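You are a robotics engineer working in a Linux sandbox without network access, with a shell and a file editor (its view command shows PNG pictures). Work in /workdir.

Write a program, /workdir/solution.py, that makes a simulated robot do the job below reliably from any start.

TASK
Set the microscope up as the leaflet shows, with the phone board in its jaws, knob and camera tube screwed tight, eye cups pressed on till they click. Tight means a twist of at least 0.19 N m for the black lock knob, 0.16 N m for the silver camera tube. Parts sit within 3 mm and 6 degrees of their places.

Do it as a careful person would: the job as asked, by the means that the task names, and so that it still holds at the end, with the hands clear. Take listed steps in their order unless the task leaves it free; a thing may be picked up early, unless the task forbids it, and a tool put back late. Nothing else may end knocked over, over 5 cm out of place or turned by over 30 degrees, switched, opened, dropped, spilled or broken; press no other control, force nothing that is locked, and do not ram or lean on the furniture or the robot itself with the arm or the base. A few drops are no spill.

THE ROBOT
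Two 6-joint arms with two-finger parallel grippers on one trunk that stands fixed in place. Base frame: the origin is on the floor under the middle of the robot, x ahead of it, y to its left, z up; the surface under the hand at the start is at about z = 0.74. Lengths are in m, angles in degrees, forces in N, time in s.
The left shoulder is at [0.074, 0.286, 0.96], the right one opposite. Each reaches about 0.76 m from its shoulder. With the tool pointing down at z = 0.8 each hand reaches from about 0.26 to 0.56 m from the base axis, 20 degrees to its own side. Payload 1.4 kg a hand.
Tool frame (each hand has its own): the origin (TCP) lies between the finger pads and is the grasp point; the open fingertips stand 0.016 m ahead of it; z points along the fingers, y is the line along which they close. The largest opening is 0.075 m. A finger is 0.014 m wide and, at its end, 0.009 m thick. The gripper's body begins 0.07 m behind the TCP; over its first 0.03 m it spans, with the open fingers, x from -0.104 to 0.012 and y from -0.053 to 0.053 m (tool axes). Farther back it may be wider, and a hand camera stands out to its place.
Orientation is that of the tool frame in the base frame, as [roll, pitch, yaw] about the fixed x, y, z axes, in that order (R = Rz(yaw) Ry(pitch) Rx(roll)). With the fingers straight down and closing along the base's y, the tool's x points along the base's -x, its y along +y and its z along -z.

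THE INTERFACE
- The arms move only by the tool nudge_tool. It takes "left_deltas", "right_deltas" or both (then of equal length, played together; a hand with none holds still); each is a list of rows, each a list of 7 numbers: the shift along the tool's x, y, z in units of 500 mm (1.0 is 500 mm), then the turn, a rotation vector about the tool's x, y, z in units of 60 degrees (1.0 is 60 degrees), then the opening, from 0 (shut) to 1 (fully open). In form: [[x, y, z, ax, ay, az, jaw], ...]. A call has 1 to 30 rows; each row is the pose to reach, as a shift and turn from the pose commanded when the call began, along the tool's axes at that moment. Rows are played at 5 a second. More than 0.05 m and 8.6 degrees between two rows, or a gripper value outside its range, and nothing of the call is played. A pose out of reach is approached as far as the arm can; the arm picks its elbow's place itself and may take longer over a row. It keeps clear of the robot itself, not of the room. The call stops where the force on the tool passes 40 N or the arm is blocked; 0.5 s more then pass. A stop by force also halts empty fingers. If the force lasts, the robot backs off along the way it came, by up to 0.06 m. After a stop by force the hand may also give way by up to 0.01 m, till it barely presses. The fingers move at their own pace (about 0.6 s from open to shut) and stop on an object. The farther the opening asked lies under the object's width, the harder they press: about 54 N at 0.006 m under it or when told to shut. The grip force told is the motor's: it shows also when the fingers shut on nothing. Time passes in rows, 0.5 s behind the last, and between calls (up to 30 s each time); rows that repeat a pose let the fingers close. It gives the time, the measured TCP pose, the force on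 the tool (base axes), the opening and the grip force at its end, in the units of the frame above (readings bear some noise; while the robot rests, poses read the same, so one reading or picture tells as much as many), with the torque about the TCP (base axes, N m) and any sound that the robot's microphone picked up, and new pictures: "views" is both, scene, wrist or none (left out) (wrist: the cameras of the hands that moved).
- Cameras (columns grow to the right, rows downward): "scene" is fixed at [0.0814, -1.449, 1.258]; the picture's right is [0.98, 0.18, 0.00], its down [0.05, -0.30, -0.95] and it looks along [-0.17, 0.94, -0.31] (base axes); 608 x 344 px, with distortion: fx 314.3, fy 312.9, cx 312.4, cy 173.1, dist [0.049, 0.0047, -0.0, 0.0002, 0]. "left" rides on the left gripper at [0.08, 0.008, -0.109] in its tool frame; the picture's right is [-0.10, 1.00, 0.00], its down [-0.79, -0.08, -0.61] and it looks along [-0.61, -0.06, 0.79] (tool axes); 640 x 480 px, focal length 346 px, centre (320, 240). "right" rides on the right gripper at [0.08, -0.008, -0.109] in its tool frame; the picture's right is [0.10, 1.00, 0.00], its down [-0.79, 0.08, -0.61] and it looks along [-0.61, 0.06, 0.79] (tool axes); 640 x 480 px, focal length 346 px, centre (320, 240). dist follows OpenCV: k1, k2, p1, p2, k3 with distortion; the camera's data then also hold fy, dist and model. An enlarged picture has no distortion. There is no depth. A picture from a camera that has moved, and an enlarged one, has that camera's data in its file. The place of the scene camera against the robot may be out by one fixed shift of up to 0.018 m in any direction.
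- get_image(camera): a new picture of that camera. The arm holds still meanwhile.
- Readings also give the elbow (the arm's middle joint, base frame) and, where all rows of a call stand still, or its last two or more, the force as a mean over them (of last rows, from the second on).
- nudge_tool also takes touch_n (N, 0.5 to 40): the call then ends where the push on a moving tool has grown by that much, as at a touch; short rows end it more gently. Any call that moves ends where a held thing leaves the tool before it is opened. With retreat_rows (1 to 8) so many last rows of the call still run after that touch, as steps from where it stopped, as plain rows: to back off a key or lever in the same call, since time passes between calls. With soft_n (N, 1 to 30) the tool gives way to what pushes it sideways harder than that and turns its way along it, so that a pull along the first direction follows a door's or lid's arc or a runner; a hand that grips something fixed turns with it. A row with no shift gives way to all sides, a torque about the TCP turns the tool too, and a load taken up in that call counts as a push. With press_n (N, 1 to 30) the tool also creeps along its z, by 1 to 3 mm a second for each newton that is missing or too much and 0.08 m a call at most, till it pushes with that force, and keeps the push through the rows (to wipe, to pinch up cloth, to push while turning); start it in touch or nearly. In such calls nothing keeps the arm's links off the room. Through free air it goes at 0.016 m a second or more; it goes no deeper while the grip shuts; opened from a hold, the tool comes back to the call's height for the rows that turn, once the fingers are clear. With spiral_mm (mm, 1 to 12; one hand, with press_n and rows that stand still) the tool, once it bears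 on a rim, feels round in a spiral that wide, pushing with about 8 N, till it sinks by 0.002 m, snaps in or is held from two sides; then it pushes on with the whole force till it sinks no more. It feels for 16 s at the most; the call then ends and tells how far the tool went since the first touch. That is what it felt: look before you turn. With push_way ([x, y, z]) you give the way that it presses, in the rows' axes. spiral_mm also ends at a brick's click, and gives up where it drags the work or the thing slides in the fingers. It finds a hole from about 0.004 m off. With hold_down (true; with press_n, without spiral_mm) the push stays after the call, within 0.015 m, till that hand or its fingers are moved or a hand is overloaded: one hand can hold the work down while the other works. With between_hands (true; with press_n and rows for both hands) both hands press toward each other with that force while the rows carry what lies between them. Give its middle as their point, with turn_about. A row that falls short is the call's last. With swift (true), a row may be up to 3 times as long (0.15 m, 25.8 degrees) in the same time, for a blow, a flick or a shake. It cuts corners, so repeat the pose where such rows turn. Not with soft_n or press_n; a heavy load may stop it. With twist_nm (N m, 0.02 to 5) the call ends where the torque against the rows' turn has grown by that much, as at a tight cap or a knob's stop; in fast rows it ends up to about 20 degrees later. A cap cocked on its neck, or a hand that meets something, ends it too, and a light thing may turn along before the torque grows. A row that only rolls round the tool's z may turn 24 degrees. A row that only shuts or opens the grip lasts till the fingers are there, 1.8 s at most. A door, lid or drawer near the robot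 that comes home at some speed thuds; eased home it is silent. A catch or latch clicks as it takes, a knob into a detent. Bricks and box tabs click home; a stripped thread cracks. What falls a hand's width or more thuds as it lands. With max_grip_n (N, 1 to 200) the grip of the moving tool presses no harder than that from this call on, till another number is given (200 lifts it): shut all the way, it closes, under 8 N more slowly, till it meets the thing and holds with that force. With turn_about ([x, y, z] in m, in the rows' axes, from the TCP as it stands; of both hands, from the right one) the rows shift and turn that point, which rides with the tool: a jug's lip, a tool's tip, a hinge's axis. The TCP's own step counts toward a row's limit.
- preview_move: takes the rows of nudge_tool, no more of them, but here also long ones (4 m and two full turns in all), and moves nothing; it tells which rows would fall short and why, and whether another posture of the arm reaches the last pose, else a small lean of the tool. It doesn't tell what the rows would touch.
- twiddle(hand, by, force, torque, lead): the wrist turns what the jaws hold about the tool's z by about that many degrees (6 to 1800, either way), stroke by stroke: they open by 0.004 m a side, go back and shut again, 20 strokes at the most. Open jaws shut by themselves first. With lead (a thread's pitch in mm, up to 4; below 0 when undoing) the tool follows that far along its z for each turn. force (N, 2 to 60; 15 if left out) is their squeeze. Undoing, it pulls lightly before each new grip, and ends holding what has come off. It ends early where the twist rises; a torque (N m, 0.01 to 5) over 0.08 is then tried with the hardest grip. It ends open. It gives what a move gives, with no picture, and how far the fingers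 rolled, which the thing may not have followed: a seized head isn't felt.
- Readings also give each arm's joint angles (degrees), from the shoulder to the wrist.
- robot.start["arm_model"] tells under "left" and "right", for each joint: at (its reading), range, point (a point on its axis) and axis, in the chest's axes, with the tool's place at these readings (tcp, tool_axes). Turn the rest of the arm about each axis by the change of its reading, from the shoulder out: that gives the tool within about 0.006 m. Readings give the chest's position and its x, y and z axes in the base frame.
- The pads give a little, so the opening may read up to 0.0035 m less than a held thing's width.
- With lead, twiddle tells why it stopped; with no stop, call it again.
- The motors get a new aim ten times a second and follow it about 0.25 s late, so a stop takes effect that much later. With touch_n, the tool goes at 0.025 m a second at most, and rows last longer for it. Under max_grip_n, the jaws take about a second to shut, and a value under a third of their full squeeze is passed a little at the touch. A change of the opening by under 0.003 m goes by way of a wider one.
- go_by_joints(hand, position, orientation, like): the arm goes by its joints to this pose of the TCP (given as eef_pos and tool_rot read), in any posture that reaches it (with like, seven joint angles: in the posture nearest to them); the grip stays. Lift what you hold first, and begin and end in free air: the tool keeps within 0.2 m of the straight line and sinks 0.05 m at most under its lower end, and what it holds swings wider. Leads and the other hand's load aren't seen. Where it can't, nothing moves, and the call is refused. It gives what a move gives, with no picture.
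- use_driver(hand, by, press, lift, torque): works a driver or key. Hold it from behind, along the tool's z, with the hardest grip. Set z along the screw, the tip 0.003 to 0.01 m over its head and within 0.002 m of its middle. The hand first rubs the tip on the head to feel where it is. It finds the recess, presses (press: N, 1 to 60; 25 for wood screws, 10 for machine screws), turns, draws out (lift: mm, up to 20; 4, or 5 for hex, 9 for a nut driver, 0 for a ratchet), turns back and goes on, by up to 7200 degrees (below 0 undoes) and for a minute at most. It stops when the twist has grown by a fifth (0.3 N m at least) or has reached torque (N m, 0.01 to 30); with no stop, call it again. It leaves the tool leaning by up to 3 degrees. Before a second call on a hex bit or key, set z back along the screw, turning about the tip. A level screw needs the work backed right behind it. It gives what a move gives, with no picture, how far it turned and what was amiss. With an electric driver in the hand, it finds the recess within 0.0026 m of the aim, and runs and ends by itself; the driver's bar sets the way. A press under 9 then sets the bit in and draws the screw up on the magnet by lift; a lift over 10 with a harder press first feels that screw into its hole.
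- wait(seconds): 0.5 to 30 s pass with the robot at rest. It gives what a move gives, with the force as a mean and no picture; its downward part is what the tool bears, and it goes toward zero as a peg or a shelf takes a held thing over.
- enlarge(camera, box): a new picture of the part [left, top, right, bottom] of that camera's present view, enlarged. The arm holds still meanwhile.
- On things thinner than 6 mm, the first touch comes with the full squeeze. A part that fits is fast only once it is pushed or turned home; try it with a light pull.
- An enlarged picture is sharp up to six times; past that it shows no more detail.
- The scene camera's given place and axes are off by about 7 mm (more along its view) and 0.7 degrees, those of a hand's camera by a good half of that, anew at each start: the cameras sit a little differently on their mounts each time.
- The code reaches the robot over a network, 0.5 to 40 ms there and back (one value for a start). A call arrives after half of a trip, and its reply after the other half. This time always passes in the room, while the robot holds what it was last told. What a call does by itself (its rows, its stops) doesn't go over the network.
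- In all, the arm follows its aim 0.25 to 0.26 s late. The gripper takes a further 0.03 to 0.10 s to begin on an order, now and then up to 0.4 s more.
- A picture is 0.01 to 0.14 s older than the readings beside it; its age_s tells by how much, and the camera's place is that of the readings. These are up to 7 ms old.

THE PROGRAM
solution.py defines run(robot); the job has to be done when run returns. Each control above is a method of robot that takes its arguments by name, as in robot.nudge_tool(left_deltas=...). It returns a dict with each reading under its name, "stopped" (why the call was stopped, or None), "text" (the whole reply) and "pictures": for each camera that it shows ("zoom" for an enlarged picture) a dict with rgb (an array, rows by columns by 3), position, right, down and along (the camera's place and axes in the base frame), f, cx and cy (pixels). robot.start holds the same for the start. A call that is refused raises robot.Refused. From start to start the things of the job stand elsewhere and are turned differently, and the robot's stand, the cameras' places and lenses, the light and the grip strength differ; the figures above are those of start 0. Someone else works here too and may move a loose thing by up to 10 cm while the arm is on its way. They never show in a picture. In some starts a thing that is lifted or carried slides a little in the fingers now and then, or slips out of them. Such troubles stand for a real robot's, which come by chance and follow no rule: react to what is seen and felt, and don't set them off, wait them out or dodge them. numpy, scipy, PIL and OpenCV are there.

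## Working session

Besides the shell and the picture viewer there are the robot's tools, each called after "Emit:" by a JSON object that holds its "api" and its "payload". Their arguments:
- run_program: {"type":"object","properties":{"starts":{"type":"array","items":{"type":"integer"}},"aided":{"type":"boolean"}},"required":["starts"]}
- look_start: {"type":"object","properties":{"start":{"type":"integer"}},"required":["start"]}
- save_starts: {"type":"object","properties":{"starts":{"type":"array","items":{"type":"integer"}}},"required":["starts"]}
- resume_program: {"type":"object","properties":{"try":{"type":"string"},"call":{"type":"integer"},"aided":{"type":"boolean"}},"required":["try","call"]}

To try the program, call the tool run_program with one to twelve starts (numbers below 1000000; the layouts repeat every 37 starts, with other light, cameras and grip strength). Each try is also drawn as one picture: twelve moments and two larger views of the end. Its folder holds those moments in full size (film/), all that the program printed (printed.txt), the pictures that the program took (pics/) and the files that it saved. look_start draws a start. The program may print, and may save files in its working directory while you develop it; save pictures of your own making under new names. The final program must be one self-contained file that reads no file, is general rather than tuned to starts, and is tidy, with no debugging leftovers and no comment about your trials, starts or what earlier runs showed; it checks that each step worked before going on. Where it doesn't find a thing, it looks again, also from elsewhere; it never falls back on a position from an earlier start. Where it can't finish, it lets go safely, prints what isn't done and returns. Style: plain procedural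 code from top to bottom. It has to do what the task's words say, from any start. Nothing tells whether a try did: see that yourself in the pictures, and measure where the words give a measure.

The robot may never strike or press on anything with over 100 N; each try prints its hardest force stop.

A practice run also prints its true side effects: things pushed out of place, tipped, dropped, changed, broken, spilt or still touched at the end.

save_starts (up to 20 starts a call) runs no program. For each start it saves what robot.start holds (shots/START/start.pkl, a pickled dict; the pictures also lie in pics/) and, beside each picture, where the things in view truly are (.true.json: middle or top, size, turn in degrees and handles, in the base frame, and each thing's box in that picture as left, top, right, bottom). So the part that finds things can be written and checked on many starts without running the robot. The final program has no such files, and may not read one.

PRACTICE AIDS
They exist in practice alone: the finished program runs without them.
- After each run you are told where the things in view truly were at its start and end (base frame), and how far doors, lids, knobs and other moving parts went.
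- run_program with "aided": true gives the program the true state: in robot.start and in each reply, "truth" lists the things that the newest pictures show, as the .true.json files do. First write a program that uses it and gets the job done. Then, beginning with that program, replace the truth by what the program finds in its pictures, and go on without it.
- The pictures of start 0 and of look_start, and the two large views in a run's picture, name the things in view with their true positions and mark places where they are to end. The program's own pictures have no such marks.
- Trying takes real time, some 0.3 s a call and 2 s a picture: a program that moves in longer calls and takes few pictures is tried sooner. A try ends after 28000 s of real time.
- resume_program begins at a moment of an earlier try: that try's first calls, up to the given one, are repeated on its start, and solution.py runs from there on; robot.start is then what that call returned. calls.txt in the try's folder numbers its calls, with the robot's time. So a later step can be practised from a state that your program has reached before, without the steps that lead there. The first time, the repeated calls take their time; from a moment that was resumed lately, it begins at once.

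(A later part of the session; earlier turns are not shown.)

```bash
cd /workdir; cat src/85_work.py
```

```text
# ----------------------------------------------------------------------------------------------
# Working: finding, picking up, fitting and checking
# ----------------------------------------------------------------------------------------------

BENCH = ((0.14, 0.76), (-0.66, 0.58))
SURROUNDINGS = ((0.3, 0.95), (-0.5, 0.8))
PARTS = tuple(GRIPS)
# How many millimetres off its aim a part may come down on its place, where that is not one.
LEEWAY = {"plate": 0.45, "jaw": 0.4, "board": 0.5, "knob": 0.6, "tube": 0.6, "column": 1.5, "sleeve": 1.3, "arm": 1.5, "body": 1.5}
# For the threads: the twist that counts as tight (N m), and how far the part goes down as it is screwed on (mm).
THREADS = {"knob": (0.19, 7), "tube": (0.16, 4)}
STROKE_STEP, SPARE_STEPS = 7.5, 3


def sweep(world):
    """Pictures of the whole bench from well above it."""
    views = []
    for hand, lanes in (("right", (-0.42, -0.12)), ("left", (0.36, 0.06))):
        for y, xs in zip(lanes, ((0.25, 0.44, 0.62), (0.62, 0.44, 0.25))):
            for x in xs:
                views += view_of(world, hand, (x, y, TABLE), 0.42, 0.0, 10)
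    return views


def survey(world):
    """Finds all things, and learns the errors of the arms and cameras on the way."""
    world["floor"] = TABLE + 0.17
    views = sweep(world)
    for hand in HANDS:
        for view in [v for v in views if v["hand"] == hand][:3]:
            study_fingers(world, view)
    review(world, views, [])
    if not search(world, views, ["base"], BENCH, rough=True):
        raise Trouble("the base was not found")
    base = present(world, "base")[0]
    for hand in HANDS:
        for aside, tilt, roll in ((0, 10, -80), (0, 10, 80), (45 * SIDE[hand], 40, 0)):
            views += view_of(world, hand, middle_of(world, base), 0.33, bearing(hand, middle_of(world, base)) + aside, tilt, roll)
    worth = -norm(np.array([v["camera"][:3, 3] for v in views]) - middle_of(world, base))
    review(world, [views[k] for k in np.argsort(-worth)], [base])
    review(world, views, search(world, views, ["tray"], BENCH, rough=True))
    review(world, views, search(world, views, ["body", "arm"], BENCH))
    search(world, views, BYSTANDERS, SURROUNDINGS)
    review(world, views, search(world, views, PARTS, BENCH))
    world["floor"] = TABLE


def nearest_hand(place):
    return "left" if place[1] > 0 else "right"


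def look_round(world, place, distance):
    """Pictures of a place from three sides, one after the other."""
    for far, aside, tilt in ((1, 0, 15), (1.3, 50, 32), (1.2, -50, 32)):
        hand = nearest_hand(place)
        yield from view_of(world, hand, place, far * distance, bearing(hand, place) + aside, tilt)


def seen_anew(world, thing):
    """Looks at a thing from other sides; tells whether it is near where it is believed to be."""
    loosen(world, thing, *((2, 2, 3, 3) if thing["on"] else (6, 0.1, 0.1, 3)))
    return any(believable(study(world, view, [thing]).get(thing["slot"]))
               for view in look_round(world, middle_of(world, thing), 0.17 + thing["shape"]["radius"]))


def find_again(world, thing):
    """Looks for a lost thing where it last was, then round that place, and then all over the bench."""
    thing["lost"] = False
    if (thing["on"] or thing["kind"] == "base") and seen_anew(world, thing):
        return
    known, last = not np.allclose(thing["at"], np.eye(4)), middle_of(world, thing) * [1, 1, 0] + [0, 0, TABLE]
    world["floor"] = TABLE + {"base": 0.27, "column": 0.16, "body": 0.13}.get(thing["kind"], 0.07)
    thing.update(lost=True, on=None, fitted=False)
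    hunt = functools.partial(search, world, kinds=[thing["kind"]], any_way=thing["kind"] != "base", rough=thing["kind"] == "base")
    try:
        views = []
        for view in look_round(world, last, 0.3 + thing["shape"]["radius"]) if known else ():
            study(world, view)
            views.append(view)
            region = np.clip(last[:2, None] + np.array([-0.07, 0.07]) * len(views), *np.array(BENCH).T[..., None])
            if len(views) > 1 and hunt(views, region=region):
                break
        else:
            views += sweep(world)
            hunt(views, region=BENCH)
    finally:
        world["floor"] = TABLE
    if thing["lost"]:
        raise Trouble(f"the {thing['kind']} was not found")
    review(world, views, [thing])


def look_at(world, hand, *things):
    """Takes a picture and learns from it; tells for each of these things whether it is where it was believed."""
    fits = study(world, take_view(world, hand), things)
    return [believable(fits.get(thing["slot"])) for thing in things]


def grip_spread(thing, *sizes):
    """A covariance, in a held thing's axes, from deviations in mm and degrees along and about the tool's axes."""
    to_own = adjoint(inverse(thing["at"]))
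    return to_own @ np.diag(np.r_[np.array(sizes[:3]) * MM, np.radians(sizes[3:])] ** 2) @ to_own.T


def let_go(world, thing, on=None):
    hand = thing["on"]
    hand_over(world, thing, on)
    world[hand].update(load=NO_LOAD, droop=np.zeros(6))
    set_jaws(world, hand, min(thing["width"] + 0.011, OPENING))
    withdraw(world, hand, -BACK_OFF * tool_of(world, hand)[:3, 2])


def still_held(world, thing):
    """Checks the grip by its width; a thing that has gone is given up as lost."""
    hand = thing["on"]
    if world[hand]["width"] < thing["width"] - 0.006:
        hand_over(world, thing, None)
        world[hand].update(load=NO_LOAD, droop=np.zeros(6))
        thing["lost"] = True
        raise Trouble(f"the {thing['kind']} left the fingers")


def reach_round(world, thing, hand, tool, width):
    """Brings the open fingers round a thing, as this tool pose has it, after a close look; gives the pose taken."""
    arm, planned = world[hand], tool
    grasp = inverse(place_of(world, thing)) @ tool
    arm["jaw"] = float(loose_width(width) / OPENING)
    travel(world, hand, reading_for(world, hand, tool @ shift(z=-BACK_OFF)))
    loosen(world, thing, *((0.5, 0.5, 0.3, 1) if thing["on"] else (2, 0.3, 0.3, 3)))
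    if not look_at(world, hand, thing)[0]:
        thing["lost"] = True
        raise Trouble(f"the {thing['kind']} is not where it was")
    tools = place_of(world, thing) @ likenesses(thing["kind"]) @ grasp
    tool = tools[angle_of(inverse(planned) @ tools).argmin()]
    glide(world, hand, tool @ shift(z=0.008 - BACK_OFF), tool, from_afar=True)
    for slack in (1, 1.3, 2.4):
        off = to_twist(inverse(tool) @ tool_of(world, hand))
        if (np.abs(off[:3]) < slack * np.array([0.002, 0.002, 0.0014])).all():
            return tool
        if slack > 2 or norm(off[:3]) > 0.008:
            arm["failures"].append(arm["read"])
            withdraw(world, hand, -BACK_OFF * tool[:3, 2])
            thing["lost"] = True
            raise Trouble(f"the fingers did not get round the {thing['kind']}")
        trim(world, hand, tool)


def pick_up(world, thing, move):
    hand, arm = move["hand"], world[move["hand"]]
    tool = reach_round(world, thing, hand, move["tool"], move["width"])
    grasp = inverse(place_of(world, thing)) @ tool
    set_jaws(world, hand, 0, max_grip_n=25 if thing["kind"] == "board" else 200)
    if not -0.0045 < arm["width"] - move["width"] < 0.002:
        set_jaws(world, hand, loose_width(max(arm["width"], move["width"])))
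        withdraw(world, hand, -BACK_OFF * tool[:3, 2])
        thing["lost"] = True
        raise Trouble(f"the fingers did not close on the {thing['kind']} as they should")
    centred = inverse(grasp @ from_twist(to_twist(inverse(tool) @ tool_of(world, hand)) * [1, 0, 1, 0, 1, 0]))
    hand_over(world, thing, hand)
    thing.update(width=move["width"], fitted=False)
    world["spread"][slots(thing), slots(thing)] += grip_spread(thing, 0.6, 3, 0.4, 4, 1.2, 4)
    suppose(world, thing, centred, grip_spread(thing, 30, 0.25, 30, 0.5, 60, 0.5))
    arm["load"] = (KINDS[thing["kind"]][2], *apply(thing["at"], thing["shape"]["centre"]))
    withdraw(world, hand, move["station"]["way"] * (move["station"]["travel"] + 0.03), 0.006)
    check_grip(world, thing, fresh=True)


def check_grip(world, thing, *others, fresh=False):
    """Sees whether a thing has slid in the fingers, and how far; tells whether any of the others was seen."""
    still_held(world, thing)
    view = take_view(world, thing["on"])
    things = [thing] + [t for t in present(world) if t is not thing]
    wide = grip_spread(thing, 3, 0.3, 3, 0.7, 7, 0.7)
    fit = match(view, scene_of(world, view, things), 0, wide)
    slid = believable(fit) and fit["slid"] > (4 if fresh else 1.3)
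    if slid:
        world["spread"][slots(thing), slots(thing)] += wide * min(fit["slid"] / 6, 1) ** 2
    fits = study(world, view, others + (thing,) * bool(slid or fresh))
    return any(believable(fits.get(other["slot"])) for other in others)


def foot_of(thing):
    """The corners of the end with which a thing goes into its place, in its own axes."""
    at, form, half, low, _ = thing["shape"]["solids"][0]
    return apply(at, [(x * half[0], y * half[1], low) for x in (-1, 1) for y in (-1, 1)] if form == "square" else [(0, 0, low)])


def height_over(world, thing, seat):
    """How far a thing's foot is above its seat, along the seat's z."""
    return apply(inverse(seat) @ place_of(world, thing), foot_of(thing).mean(0))[2] - foot_of(thing)[0, 2]


def lower_into(world, thing, move):
    """Brings a held thing over its station and puts it in, trying beside its first aim if it meets the rim."""
    hand, stop = move["hand"], move["station"]
    arm, host, depth, way = world[hand], stop["host"], stop["travel"], stop["way"]
    seat_on_host = inverse(place_of(world, host)) @ move["tool"] @ thing["at"]
    aside = move["tool"][:3, 1]
    onward = np.cross(aside, way)

    def tool_at(height):
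        return pose(None, offset) @ place_of(world, host) @ seat_on_host @ shift(z=height) @ inverse(thing["at"])

    def height():
        return height_over(world, thing, place_of(world, host) @ seat_on_host)

    offset = np.zeros(3)
    travel(world, hand, reading_for(world, hand, tool_at(depth + 0.002)) - [0, 1.7, 0, 0, 0, 0])
    world["clicked"] = False
    for attempt, (x, y) in enumerate(((0, 0), (1.2, 0), (-1.2, 0), (0, 0.9), (0, -0.9), (2.4, 0), (-2.4, 0))):
        offset = (x * onward + y * aside) * MM
        if attempt in (0, 1, 3, 5):
            stack = stack_under(host)
            loosen(world, stack[-1], 0.3, 0.01, 0.01, 0.2)
            if not check_grip(world, thing, *stack):
                stack[-1]["lost"] = True
                raise Trouble(f"the {stack[-1]['kind']} is not where it was")
        shoulder, _ = line_up(world, hand, tool_at(depth), apply(thing["at"], foot_of(thing)), way, LEEWAY.get(thing["kind"], 1) * MM)
        aim = arm["read"] - sag_of(world, hand, arm["read"])
        steps = np.arange(arm["read"][1], shoulder + 0.5, 0.4)[1:] - arm["read"][1]
        play(world, hand, [aim + np.eye(6)[1] * (lag_of(world, hand, arm["read"])[1] + step) for step in [0, *steps]])
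        glide(world, hand, tool_at(depth - 0.002), tool_at(max(depth - 0.013, -0.006)), 0.003)
        if thing["kind"] == "cup":
            touching = arm["read"]
            for newtons in (7, 11, 16, 22, 3) if height() < 0.005 else ():
                press(world, hand, touching, place_of(world, thing)[:3, 3], -way * (3 if world["clicked"] else newtons))
            if world["clicked"] or height() < 0:
                return True
        elif height() < max(depth - 0.006, 0.3 * depth, 0.0022):
            if depth > 0.007:
                glide(world, hand, tool_at(height() - 0.002), tool_at(-0.006), 0.005)
            if height() < np.clip(0.45 * depth, 0.0022, 0.008):
                return True
        still_held(world, thing)
        glide(world, hand, tool_of(world, hand), tool_at(depth + 0.014))
    arm["failures"].append(arm["read"])
    return False


def set_down(world, thing, move):
    """Sets a held thing on the table."""
    hand, seat = move["hand"], move["tool"] @ thing["at"]
    travel(world, hand, reading_for(world, hand, shift(z=0.03) @ move["tool"]))
    check_grip(world, thing)
    tool = seat @ inverse(thing["at"])
    glide(world, hand, shift(z=0.02) @ tool, shift(z=-0.003) @ tool, 0.004, from_afar=True)
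    let_go(world, thing)
    loosen(world, thing, 1.5, 1, 2, 3)
    thing["sunk"] = 0.0
    look_at(world, hand, thing)


def misfit(thing, seat):
    """How many metres and degrees a thing on its host is from this seat."""
    off = inverse(seat) @ thing["at"]
    middle = thing["shape"]["middle"]
    return norm(apply(off, middle) - middle), angle_of(off @ likenesses(thing["kind"])).min() \
        if KINDS[thing["kind"]][1] != ROUND else angle_between(off[:3, 2], UP)


def seat_stations(world, kind, seats, depth):
    return [station(place_of(world, host) @ at, host, depth, (place_of(world, host) @ at)[:3, 2], twist=30 * (kind in THREADS))
            for host, at in seats]


def put_aside(world, thing, away_from):
    """Carries a thing to a free place on the table, well away from these places; tells whether there was a way."""
    for _ in range(6):
        goals = [stop for stop in resting_stations(world, thing) if stop["host"] is None and
                 norm(away_from - stop["at"][:3, 3]).min() > 0.17]
        move = next_move(world, thing, goals) if goals else None
        if move is None:
            return False
        carry_out(world, thing, move)
        if any(move["station"] is goal for goal in goals):
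            return True
    return False


def make_room(world, thing, goals):
    """Moves the loose part away that stands in the way of a thing; tells whether there was one."""
    ends = np.array([middle_of(world, thing), goals[0]["at"][:3, 3]])
    near = [(norm(ends - middle_of(world, t)).min(), t) for t in present(world, *PARTS) if t is not thing and not t["fitted"]]
    for distance, other in sorted(near, key=lambda pair: pair[0])[:6]:
        other["lost"] = True
        helps = distance < 0.25 and next_move(world, thing, goals)
        other["lost"] = False
        if helps and put_aside(world, other, ends):
            return True
    return False


def stroke_room(world, thing, hand, tools, width):
    """For tool poses round a thing, whether the hand can take each."""
    q = reading_for(world, hand, tools)
    free = slack_of(q) > 3
    if free.any():
        free[free] = room_at(world, hand, q[free], width, thing, far=0.01) > 0.003
    return free


def best_stroke(world, thing, seat):
    """The hand and the tool poses of a long and steady clockwise stroke on a thing at this seat."""
    grasps, widths, prices = grasps_of(thing["kind"])
    spins, best = turn("z", -np.arange(0, 360, STROKE_STEP)), (0, None, None)
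    for k in np.argsort(-np.abs(grasps[:, 2, 2])):
        worth = (0.4 - 0.6 * grasps[k, 2, 2]) * (1 - 0.3 * prices[k])
        for hand in HANDS if grasps[k, 2, 2] < -0.2 and worth * 27 > best[0] else ():
            tools = seat @ spins @ grasps[k]
            free = stroke_room(world, thing, hand, tools, loose_width(widths[k]))
            runs = np.cumprod([np.roll(free, -n) for n in range(27)], 0).sum(0)
            if worth * runs.max() > best[0] and runs.max() > SPARE_STEPS + 3:
                best = worth * runs.max(), hand, np.roll(tools, -runs.argmax(), 0)[:runs.max() - SPARE_STEPS]
    if best[1] is None:
        raise Trouble(f"no way was found to turn the {thing['kind']}")
    return best[1:]


def start_thread(world, thing):
    """Turns a held thing that rests on its thread, pressing a little, as far as the hand can go."""
    hand, at = thing["on"], place_of(world, thing)
    tools = at @ shift(z=-0.003) @ turn("z", -np.arange(0, 120, STROKE_STEP)) @ inverse(thing["at"])
    free = stroke_room(world, thing, hand, shift(z=0.003) @ tools, thing["width"])
    follow(world, hand, tools[:max(np.cumprod(free[1:]).sum() + 1, 4)])


def twist_on(world, hand, reply, seat):
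    """The torque with which a thing at this seat resists being turned clockwise, with the joints' friction in it."""
    lever = tool_of(world, hand)[:3, 3] - seat[:3, 3]
    return (reply[hand + "_wrist_torque"] + np.cross(lever, reply[hand + "_force"])) @ seat[:3, 2]


def tighten(world, hand, reply, seat, least):
    """Turns on in small steps till the twist is well over what is asked; tells whether it came to that."""
    arm = world[hand]
    for _ in range(round(SPARE_STEPS * STROKE_STEP / 1.5)):
        if twist_on(world, hand, reply, seat) > least + 0.25:
            return True
        tool = tool_of(world, hand)
        step = np.diff(reading_for(world, hand, np.array([tool, seat @ turn("z", -1.5) @ inverse(seat) @ tool])), axis=0)[0]
        reply = play(world, hand, [arm["aim"] + step / 2, arm["aim"] + step])
    return twist_on(world, hand, reply, seat) > least + 0.2


def screw_home(world, thing, seat):
    """Screws a thing that sits on its thread down to this pose on its host, stroke by stroke, till it is tight."""
    host, width, least = thing["on"], GRIPS[thing["kind"]][0][1] * MM, THREADS[thing["kind"]][0]
    hand, tools = best_stroke(world, thing, place_of(world, host) @ seat)
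    entry = slack_of(reading_for(world, hand, shift(z=0.007) @ tools @ shift(z=-BACK_OFF))).argmax()
    stroke = inverse(place_of(world, host) @ seat) @ tools
    arm, tight, away = world[hand], False, True
    for strokes_left in range(int(10 * 360 / STROKE_STEP / (len(tools) - 1)), -1, -1):
        if away:
            reach_round(world, thing, hand, shift(z=thing["at"][2, 3] - seat[2, 3]) @ tools[entry], width)
        home = place_of(world, host) @ seat
        tools = home @ stroke
        glide_round(world, hand, tools, 0)
        set_jaws(world, hand, 0, max_grip_n=200)
        gripped = abs(arm["width"] - width) < 0.003
        if gripped:
            reply = follow(world, hand, tools, twist_nm=0.33)
            if reply["stopped"] or twist_on(world, hand, reply, home) > 0.25:
                tight = tighten(world, hand, reply, home, least)
        away = tight or arm["adrift"] or not gripped or not strokes_left
        set_jaws(world, hand, loose_width(width))
        if away:
            glide_round(world, hand, tools, entry)
            withdraw(world, hand, -BACK_OFF * tool_of(world, hand)[:3, 2])
            put_thing(world, thing, seat @ mm(z=3 * (not tight)), spread_of(1, 3, 2, 2), host)
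        if tight:
            return check_place(world, thing, hand)
    raise Trouble(f"the {thing['kind']} does not get tight")


def glide_round(world, hand, tools, last):
    """Follows a row of tool poses from the one that the tool is nearest to up to the one with this number."""
    first = angle_of(inverse(tool_of(world, hand)) @ tools).argmin()
    if first != last:
        follow(world, hand, tools[np.linspace(first, last, abs(first - last) + 1).astype(int)])


def check_place(world, thing, hand):
    """Looks at a thing that has just been let go."""
    thing["lost"] = not (look_at(world, hand, thing)[0] or seen_anew(world, thing))


def carry_out(world, thing, move):
    """Picks a thing up, or leaves it at a station, as the move says."""
    stop = move["station"]
    if thing["on"] not in HANDS:
        pick_up(world, thing, move)
    elif stop["host"] is None:
        set_down(world, thing, move)
    elif lower_into(world, thing, move):
        if thing["kind"] in THREADS:
            start_thread(world, thing)
        let_go(world, thing, stop["host"])
        put_thing(world, thing, inverse(place_of(world, stop["host"])) @ stop["at"], spread_of(1, 1.5, 2, 2), stop["host"])
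        thing["sunk"] = stop["travel"]
        check_place(world, thing, move["hand"])
    else:
        raise Trouble(f"the {thing['kind']} did not go in")


def sits_at(thing, host, seat):
    """Whether a thing is at this seat; one with a thread may be anywhere along it."""
    if thing["lost"] or thing["on"] is not host:
        return False
    if thing["kind"] in THREADS:
        gap, angle = misfit(thing, seat @ shift(z=(inverse(seat) @ thing["at"])[2, 3]))
        return gap < 0.003 and angle < 6
    gap, angle = misfit(thing, seat)
    return gap < 0.002 and angle < 4


def make_fast(world, thing, seat):
    """Tightens a thing that is at its seat, if it has a thread, and counts it as fitted."""
    if thing["kind"] in THREADS:
        seat = seat @ mm(z=-THREADS[thing["kind"]][1])
        screw_home(world, thing, seat)
        if thing["lost"] or misfit(thing, seat)[0] > 0.003:
            raise Trouble(f"the {thing['kind']} is tight but not home")
    suppose(world, thing, seat, spread_of(0.3, 0.2, 0.3, 0.4))
    thing["fitted"] = True


def fit_one(world, parts, seats, depth):
    """Brings one of these parts to one of these seats, each a host and a pose on it, changing the grip if need be."""
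    for _ in range(24):
        for thing in [stack_under(seats[0][0])[-1], *parts]:
            if thing["lost"]:
                find_again(world, thing)
        for thing, (host, seat) in itertools.product(parts, seats):
            if sits_at(thing, host, seat):
                return make_fast(world, thing, seat)
        goals = seat_stations(world, parts[0]["kind"], seats, depth)
        for thing in [t for t in parts if t["on"] in HANDS] or parts:
            if move := next_move(world, thing, goals):
                carry_out(world, thing, move)
                parts = [thing]
                break
        else:
            if not make_room(world, thing, goals):
                raise Trouble(f"no way was found to bring the {thing['kind']} to its place")
    raise Trouble(f"the {parts[0]['kind']} did not get to its place")
```

```bash
cd /workdir; cat src/90_run.py; cat src/30_parts.py src/35_kinds.py
```

```text
# ----------------------------------------------------------------------------------------------
# The leaflet's steps
# ----------------------------------------------------------------------------------------------

EYE_TUBES = [BODY_HEAD @ mm(x, 0, -22) for x in (30, -30)]
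# The part, what it goes on, its seats there, and how many millimetres it slides in.
STEPS = [
    ("plate", "base", [mm(0, -33.5, 20)], 4.2),
    ("jaw", "plate", [turn("z", spin) @ mm(-39.4, 0, 1) for spin in (0, 180)], 9),
    ("board", "plate", [mm(z=19)], 9),
    ("lamp", "base", [mm(x, 33.5, 21) for x in (72, -72)], 17),
    ("column", "base", [mm(0, 71.5, 20)], 46),
    ("sleeve", "column", [mm(z=46)], 100),
    ("arm", "column", [mm(z=94)], 52),
    ("knob", "column", [mm(z=152)], 2),
    ("body", "arm", [mm(0, -105, -24.8)], 44.5),
    ("tube", "body", [mm(0, 20, 93)], 4.5),
    ("camera", "tube", [mm(z=14)], 20),
    ("eyepiece", "body", EYE_TUBES, 22),
    ("cup", "eyepiece", [mm(z=45.5)], 6.5),
]


def free_seats(world, kind, host_kind, poses):
    return [(host, at) for host in world["things"] if host["kind"] == host_kind for at in poses
            if not any(t["fitted"] and t["on"] is host and t["kind"] == kind and misfit(t, at)[0] < 0.01 for t in world["things"])]


def do_step(world, kind, host_kind, poses, depth):
    """Fits all parts of a kind, trying again after each trouble."""
    troubles = 0
    while parts := [t for t in world["things"] if t["kind"] == kind and not t["fitted"]]:
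        try:
            fit_one(world, parts, free_seats(world, kind, host_kind, poses), depth * MM)
        except Trouble as trouble:
            print(f"Trying again: {trouble}.")
            troubles += 1
            if troubles > 3 or "no way" in str(trouble):
                raise


def run(robot):
    world = new_world(robot)
    try:
        survey(world)
        for step in STEPS:
            do_step(world, *step)
    except Trouble as trouble:
        print(f"Not done: {trouble}.")


FINGER = ((-64, -75, 20), (-45.8, -57.5, 19.7), (-10.1, -29.4, 6.6), (4.4, -17.5, 4.6), (16.3, -4.4, 2.7))
LAMP_HEAD = mm(0, -29.2, 67.2) @ turn("x", 127.5)
BODY_HEAD = mm(0, -41.2, 117.7) @ turn("x", 25)


def extrude(profile, low, high, paint, at):
    """A profile in x and z, drawn out along y."""
    middle = np.mean(profile, 0)
    rings = [[(*middle, -high)] * len(profile), [(*p, -high) for p in profile],
             [(*p, -low) for p in profile], [(*middle, -low)] * len(profile)]
    return loft(rings, paint, at @ turn("x", 90))


def base_pieces():
    pieces = [block(95, 103.5, 0, 20, "blue", bevel=1.8, corner=14),
              collar(23.1, 20.1, 7.7, 20, 66, 2.5, 2.3, "blue", mm(0, 71.5))]
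    for s in (1, -1):
        pieces.append(collar(10.6, 10.6, 4.2, 20, 38, 1.9, 2.2, "black", mm(s * 72, 33.5)))
        for t in (1, -1):
            pieces.append(block(1.85, 5, 20, 24.2, "black", mm(s * 57.45, -33.5 + t * 23.6)))
            pieces.append(block(6.85, 1.85, 20, 24.2, "black", mm(s * 52.45, -33.5 + t * 30.45)))
    return pieces


def plate_pieces():
    return [block(55, 28, 0, 10, "white", corner=2.5, steps=2)] + [patch(4.3, 4.3, 10, "hole", mm(x)) for x in (42, -42)]


def jaw_pieces():
    stop = [(18.5, 18), (23, 18), (23, 23.3), (20.9, 23.3), (18.5, 21)]
    return [block(4, 4, 0, 9.8, "silver", mm(-2.6), bevel=0.8), block(10, 23, 9, 18, "brown"),
            dict(extrude([(-10, 18), (4, 18), (4, 23.4), (0.5, 27), (-10, 27)], -23, 23, "brown", mm()),
                 solid=block(7, 23, 18, 27, "brown", mm(-3))["solid"]),
            extrude(stop, -10, -4, "brown", turn("z", 90)), extrude(stop, 4, 10, "brown", turn("z", -90))]


def board_pieces():
    return [block(34.5, 18, 0, 1, "green", corner=1.2, steps=1), block(14.8, 17.2, 1, 4, "beige", mm(-7)),
            block(7, 10, 1, 3, "black", mm(19, 4))]


def lamp_pieces():
    return [block(6, 6, 0, 18, "silver", bevel=1), block(9, 9, 17, 45.2, "black", bevel=1.4, corner=1.41, steps=1),
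            drum(3.5, 45, 66.5, "silver", sides=8), drum(3.5, 0, 18, "silver", mm(z=66.5) @ turn("x", 53), sides=8),
            lathe([(0, -19.7), (5, -19.7), (8, -14.7), (8, 0), (0, 0)], "black", LAMP_HEAD, 20)]


def column_pieces():
    return [prism([(0, 0, 0), (12.7, 9.7, 0), (15, 12, 2.3), (15, 12, 143.8), (12.7, 9.7, 146), (0, 0, 146)], "silver"),
            drum(4, 146, 154, "steel", sides=16)]


def sleeve_pieces():
    return [collar(23, 20, 7.5, 0, 48, 2.4, 2.2, "black")]


def arm_pieces():
    ring = [(27.5, 0), (35, 0), (35, 19.7), (30.5, 19.7), (27.5, 16.7), (27.5, 0)]
    pieces = [collar(23.1, 20.1, 7.7, 0, 50, 2.5, 2.3, "blue"), lathe(ring, "blue", mm(0, -105), 36),
              block(15, 27, 0, 18.6, "blue", mm(0, -47))]
    for s in (1, -1):
        pieces.append(drum(15.6, 23, 37.2, "black", mm(z=28) @ turn("y", 90 * s), bevel=1, sides=20))
        pieces.append(block(2.6, 5, 18.6, 29.5, "blue", mm(s * 11.2, -58)))
    return pieces


def knob_pieces():
    return [drum(18.3, 0.5, 17.5, "black")]


def body_pieces():
    head = BODY_HEAD
    pieces = [drum(27, 0, 46, "black", bevel=1.5, sides=36),
              prism([(0, 0, 44), (28, 37, 44), (28, 37, 84.4), (23.4, 32.4, 89), (0, 0, 89)], "yellow", mm(0, 3), corner=10.3),
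              block(8, 8, 44.8, 53, "yellow", mm(0, 44)), block(46, 15.8, -40.7, -23.5, "yellow", head, corner=15.2),
              drum(12.3, 89, 95.5, "yellow", mm(0, 20)), drum(12.3, 95.5, 97.5, "silver", mm(0, 20)),
              patch(9, 9, 97.5, "black", mm(0, 20), sides=24)]
    for s in (1, -1):
        pieces.append(lathe([(12, -23.5), (15.1, -23.5), (15.1, 0), (13.7, 0), (12, -2), (12, -23.5)],
                            ["steel"] * 4 + ["black"], head @ mm(s * 30)))
        pieces.append(patch(4, 22.2, 28, "blue", mm(0, 3.5, 61.1) @ turn("y", 90 * s)))
    return pieces


def tube_pieces():
    return [lathe([(11.9, 0), (16.9, 0), (16.9, 34), (13.7, 34), (11.9, 31.8), (11.9, 0)], "silver")]


def camera_pieces():
    return [drum(11.5, 0, 21, "silver", bevel=1.5), drum(21, 20, 56, "red", bevel=2.5), patch(14, 14, 56, "black", sides=28)]


def eyepiece_pieces():
    barrel = [(0, 22), (15, 22), (15, 29.3), (15, 32.7), (15, 45.5), (12, 45.5), (12, 50.7), (10.7, 52), (0, 52)]
    return [drum(11.5, 0, 23, "silver", bevel=2), lathe(barrel, ["black"] * 2 + ["white"] + ["black"] * 5)]


def cup_pieces():
    return [lathe([(12.3, 0), (17, 0), (17, 15), (14.8, 15), (12.3, 12.5), (12.3, 0)], "rubber")]


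def finger_pieces(width):
    """The two fingers at this opening, in the tool's frame."""
    pieces = []
    for s in (1, -1):
        rings = []
        for z, back, thick in FINGER:
            inner = width / MM / 2 + 0.0377 * (12.5 - z)
            ring = [(6.2, inner + thick, z), (back, inner + thick, z), (back, inner, z), (6.2, inner, z)]
            rings.append([(x, s * y, z) for x, y, z in ring[::s]])
        pieces.append(loft([[np.mean(rings[0], 0)] * 4] + rings + [[np.mean(rings[-1], 0)] * 4], "hand"))
    return pieces


def palm_pieces():
    return [block(58, 60, -100, -60, "hand", mm(-46)), drum(32, -200, -100, "hand", mm(-44), sides=8)]


# The tray's holes: the kinds that can stand in each, its place, its half sizes and how high such a thing's foot is.
TRAY_HOLES = [(("column",), (0, 85), (15.4, 12.4), 5)] + [(("lamp",), (x, 85), (6.4, 6.4), 5) for x in (-80, 80)] + \
    [(("eyepiece", "camera"), (x, 0), (11.9, 0), 5) for x in (-80, 0, 80)] + \
    [(("jaw",), (x, -80), (4.3, 4.3), 12) for x in (-45, 45)]
STAND_HEIGHT = 12


def tray_pieces():
    return [block(110, 115, 0, 21, "foam")] + \
        [patch(*half, 21, "black", mm(*at), sides=0 if half[1] else 16) for _, at, half, _ in TRAY_HOLES]


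def leaflet_pieces():
    sheet = turn("x", 60) @ mm(z=-4)
    return [block(210, 148.5, 0, 4, "white", sheet @ mm(0, 148.5)), patch(32, 35, 4, "print", sheet @ mm(137.5, 47))] + \
        [patch(31, 0, 4, "print", sheet @ mm(*at) @ np.diag([1, 0.55, 1, 1]), sides=4) for at in ((2, 30), (-159, 215))]


def carton_pieces():
    return [block(150, 90, 0, 170, "card"), patch(125, 55, 90, "white", mm(8, 0, 85) @ turn("x", 90))]


def box_pieces():
    return [block(55, 65, 0, 70, "slate", bevel=2, corner=5, steps=2), block(42, 30, 70, 71, "white", mm(0, -60))]


def stand_pieces():
    return [block(41, 24, 0, 4, "silver"), block(25, 7, 4, STAND_HEIGHT, "silver")]


# For each kind: its pieces, into how many turns about its own z it looks the same, and its mass in kg.
ROUND = 24
KINDS = {
    "base": (base_pieces, 1, 1.5), "tray": (tray_pieces, 1, 0), "leaflet": (leaflet_pieces, 1, 0),
    "carton": (carton_pieces, 1, 0), "box": (box_pieces, 1, 0), "stand": (stand_pieces, 2, 0),
    "plate": (plate_pieces, 2, 0.07), "jaw": (jaw_pieces, 1, 0.02), "board": (board_pieces, 1, 0.01),
    "lamp": (lamp_pieces, 1, 0.04), "column": (column_pieces, 2, 0.24), "sleeve": (sleeve_pieces, 2, 0.09),
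    "arm": (arm_pieces, 1, 0.25), "knob": (knob_pieces, ROUND, 0.03), "body": (body_pieces, 1, 0.64),
    "tube": (tube_pieces, ROUND, 0.03), "camera": (camera_pieces, ROUND, 0.06),
    "eyepiece": (eyepiece_pieces, ROUND, 0.04), "cup": (cup_pieces, ROUND, 0.01),
}
BYSTANDERS = ("leaflet", "carton", "box")
LANDMARKS = set(KINDS) - {"stand", *BYSTANDERS}
TOP_HEAVY = ("jaw", "lamp")
PAIRS = ("jaw", "lamp", "eyepiece", "cup")


@functools.cache
def shape_of(kind):
    return build(KINDS[kind][0]())


@functools.cache
def fingers_at(tenths):
    return build(finger_pieces(tenths * MM / 10))


@functools.cache
def palm_shape():
    return build(palm_pieces())


def likenesses(kind):
    """The turns about its own z that leave a thing looking the same."""
    return turn("z", np.arange(KINDS[kind][1]) * 360 / KINDS[kind][1])


@functools.cache
def rest_poses(kind):
    """The ways in which a thing can lie on a flat surface, upright first, and by how many degrees each stands a tip."""
    shape, centre = shape_of(kind), shape_of(kind)["centre"]
    planes = np.unique(ConvexHull(shape["points"]).equations.round(5), axis=0)
    heights = -planes[:, :3] @ centre - planes[:, 3]
    downs, rests, firmness = [], [], []
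    for k in np.argsort(planes[:, 2] + heights * 1e-3):
        down = unit(planes[k, :3])
        others = planes[angle_between(planes[:, :3], down) > 0.5]
        slants = np.sin(np.radians(angle_between(others[:, :3], down)))
        margin = (-(others[:, :3] @ (centre + down * heights[k]) + others[:, 3]) / np.maximum(slants, 1e-6)).min()
        if margin > -1e-5 and all(angle_between(likenesses(kind)[:, :3, :3] @ down, old).min() > 12 for old in downs):
            downs.append(down)
            axis = np.cross(down, -UP)
            lying = turn(axis if norm(axis) > 1e-4 else "x", angle_between(down, -UP))
            middle = apply(lying, shape["middle"])
            rests.append(shift(-middle[0], -middle[1], -apply(lying, shape["points"])[:, 2].min()) @ lying)
            firmness.append(np.degrees(np.arctan2(margin, heights[k])))
    return rests, firmness
```

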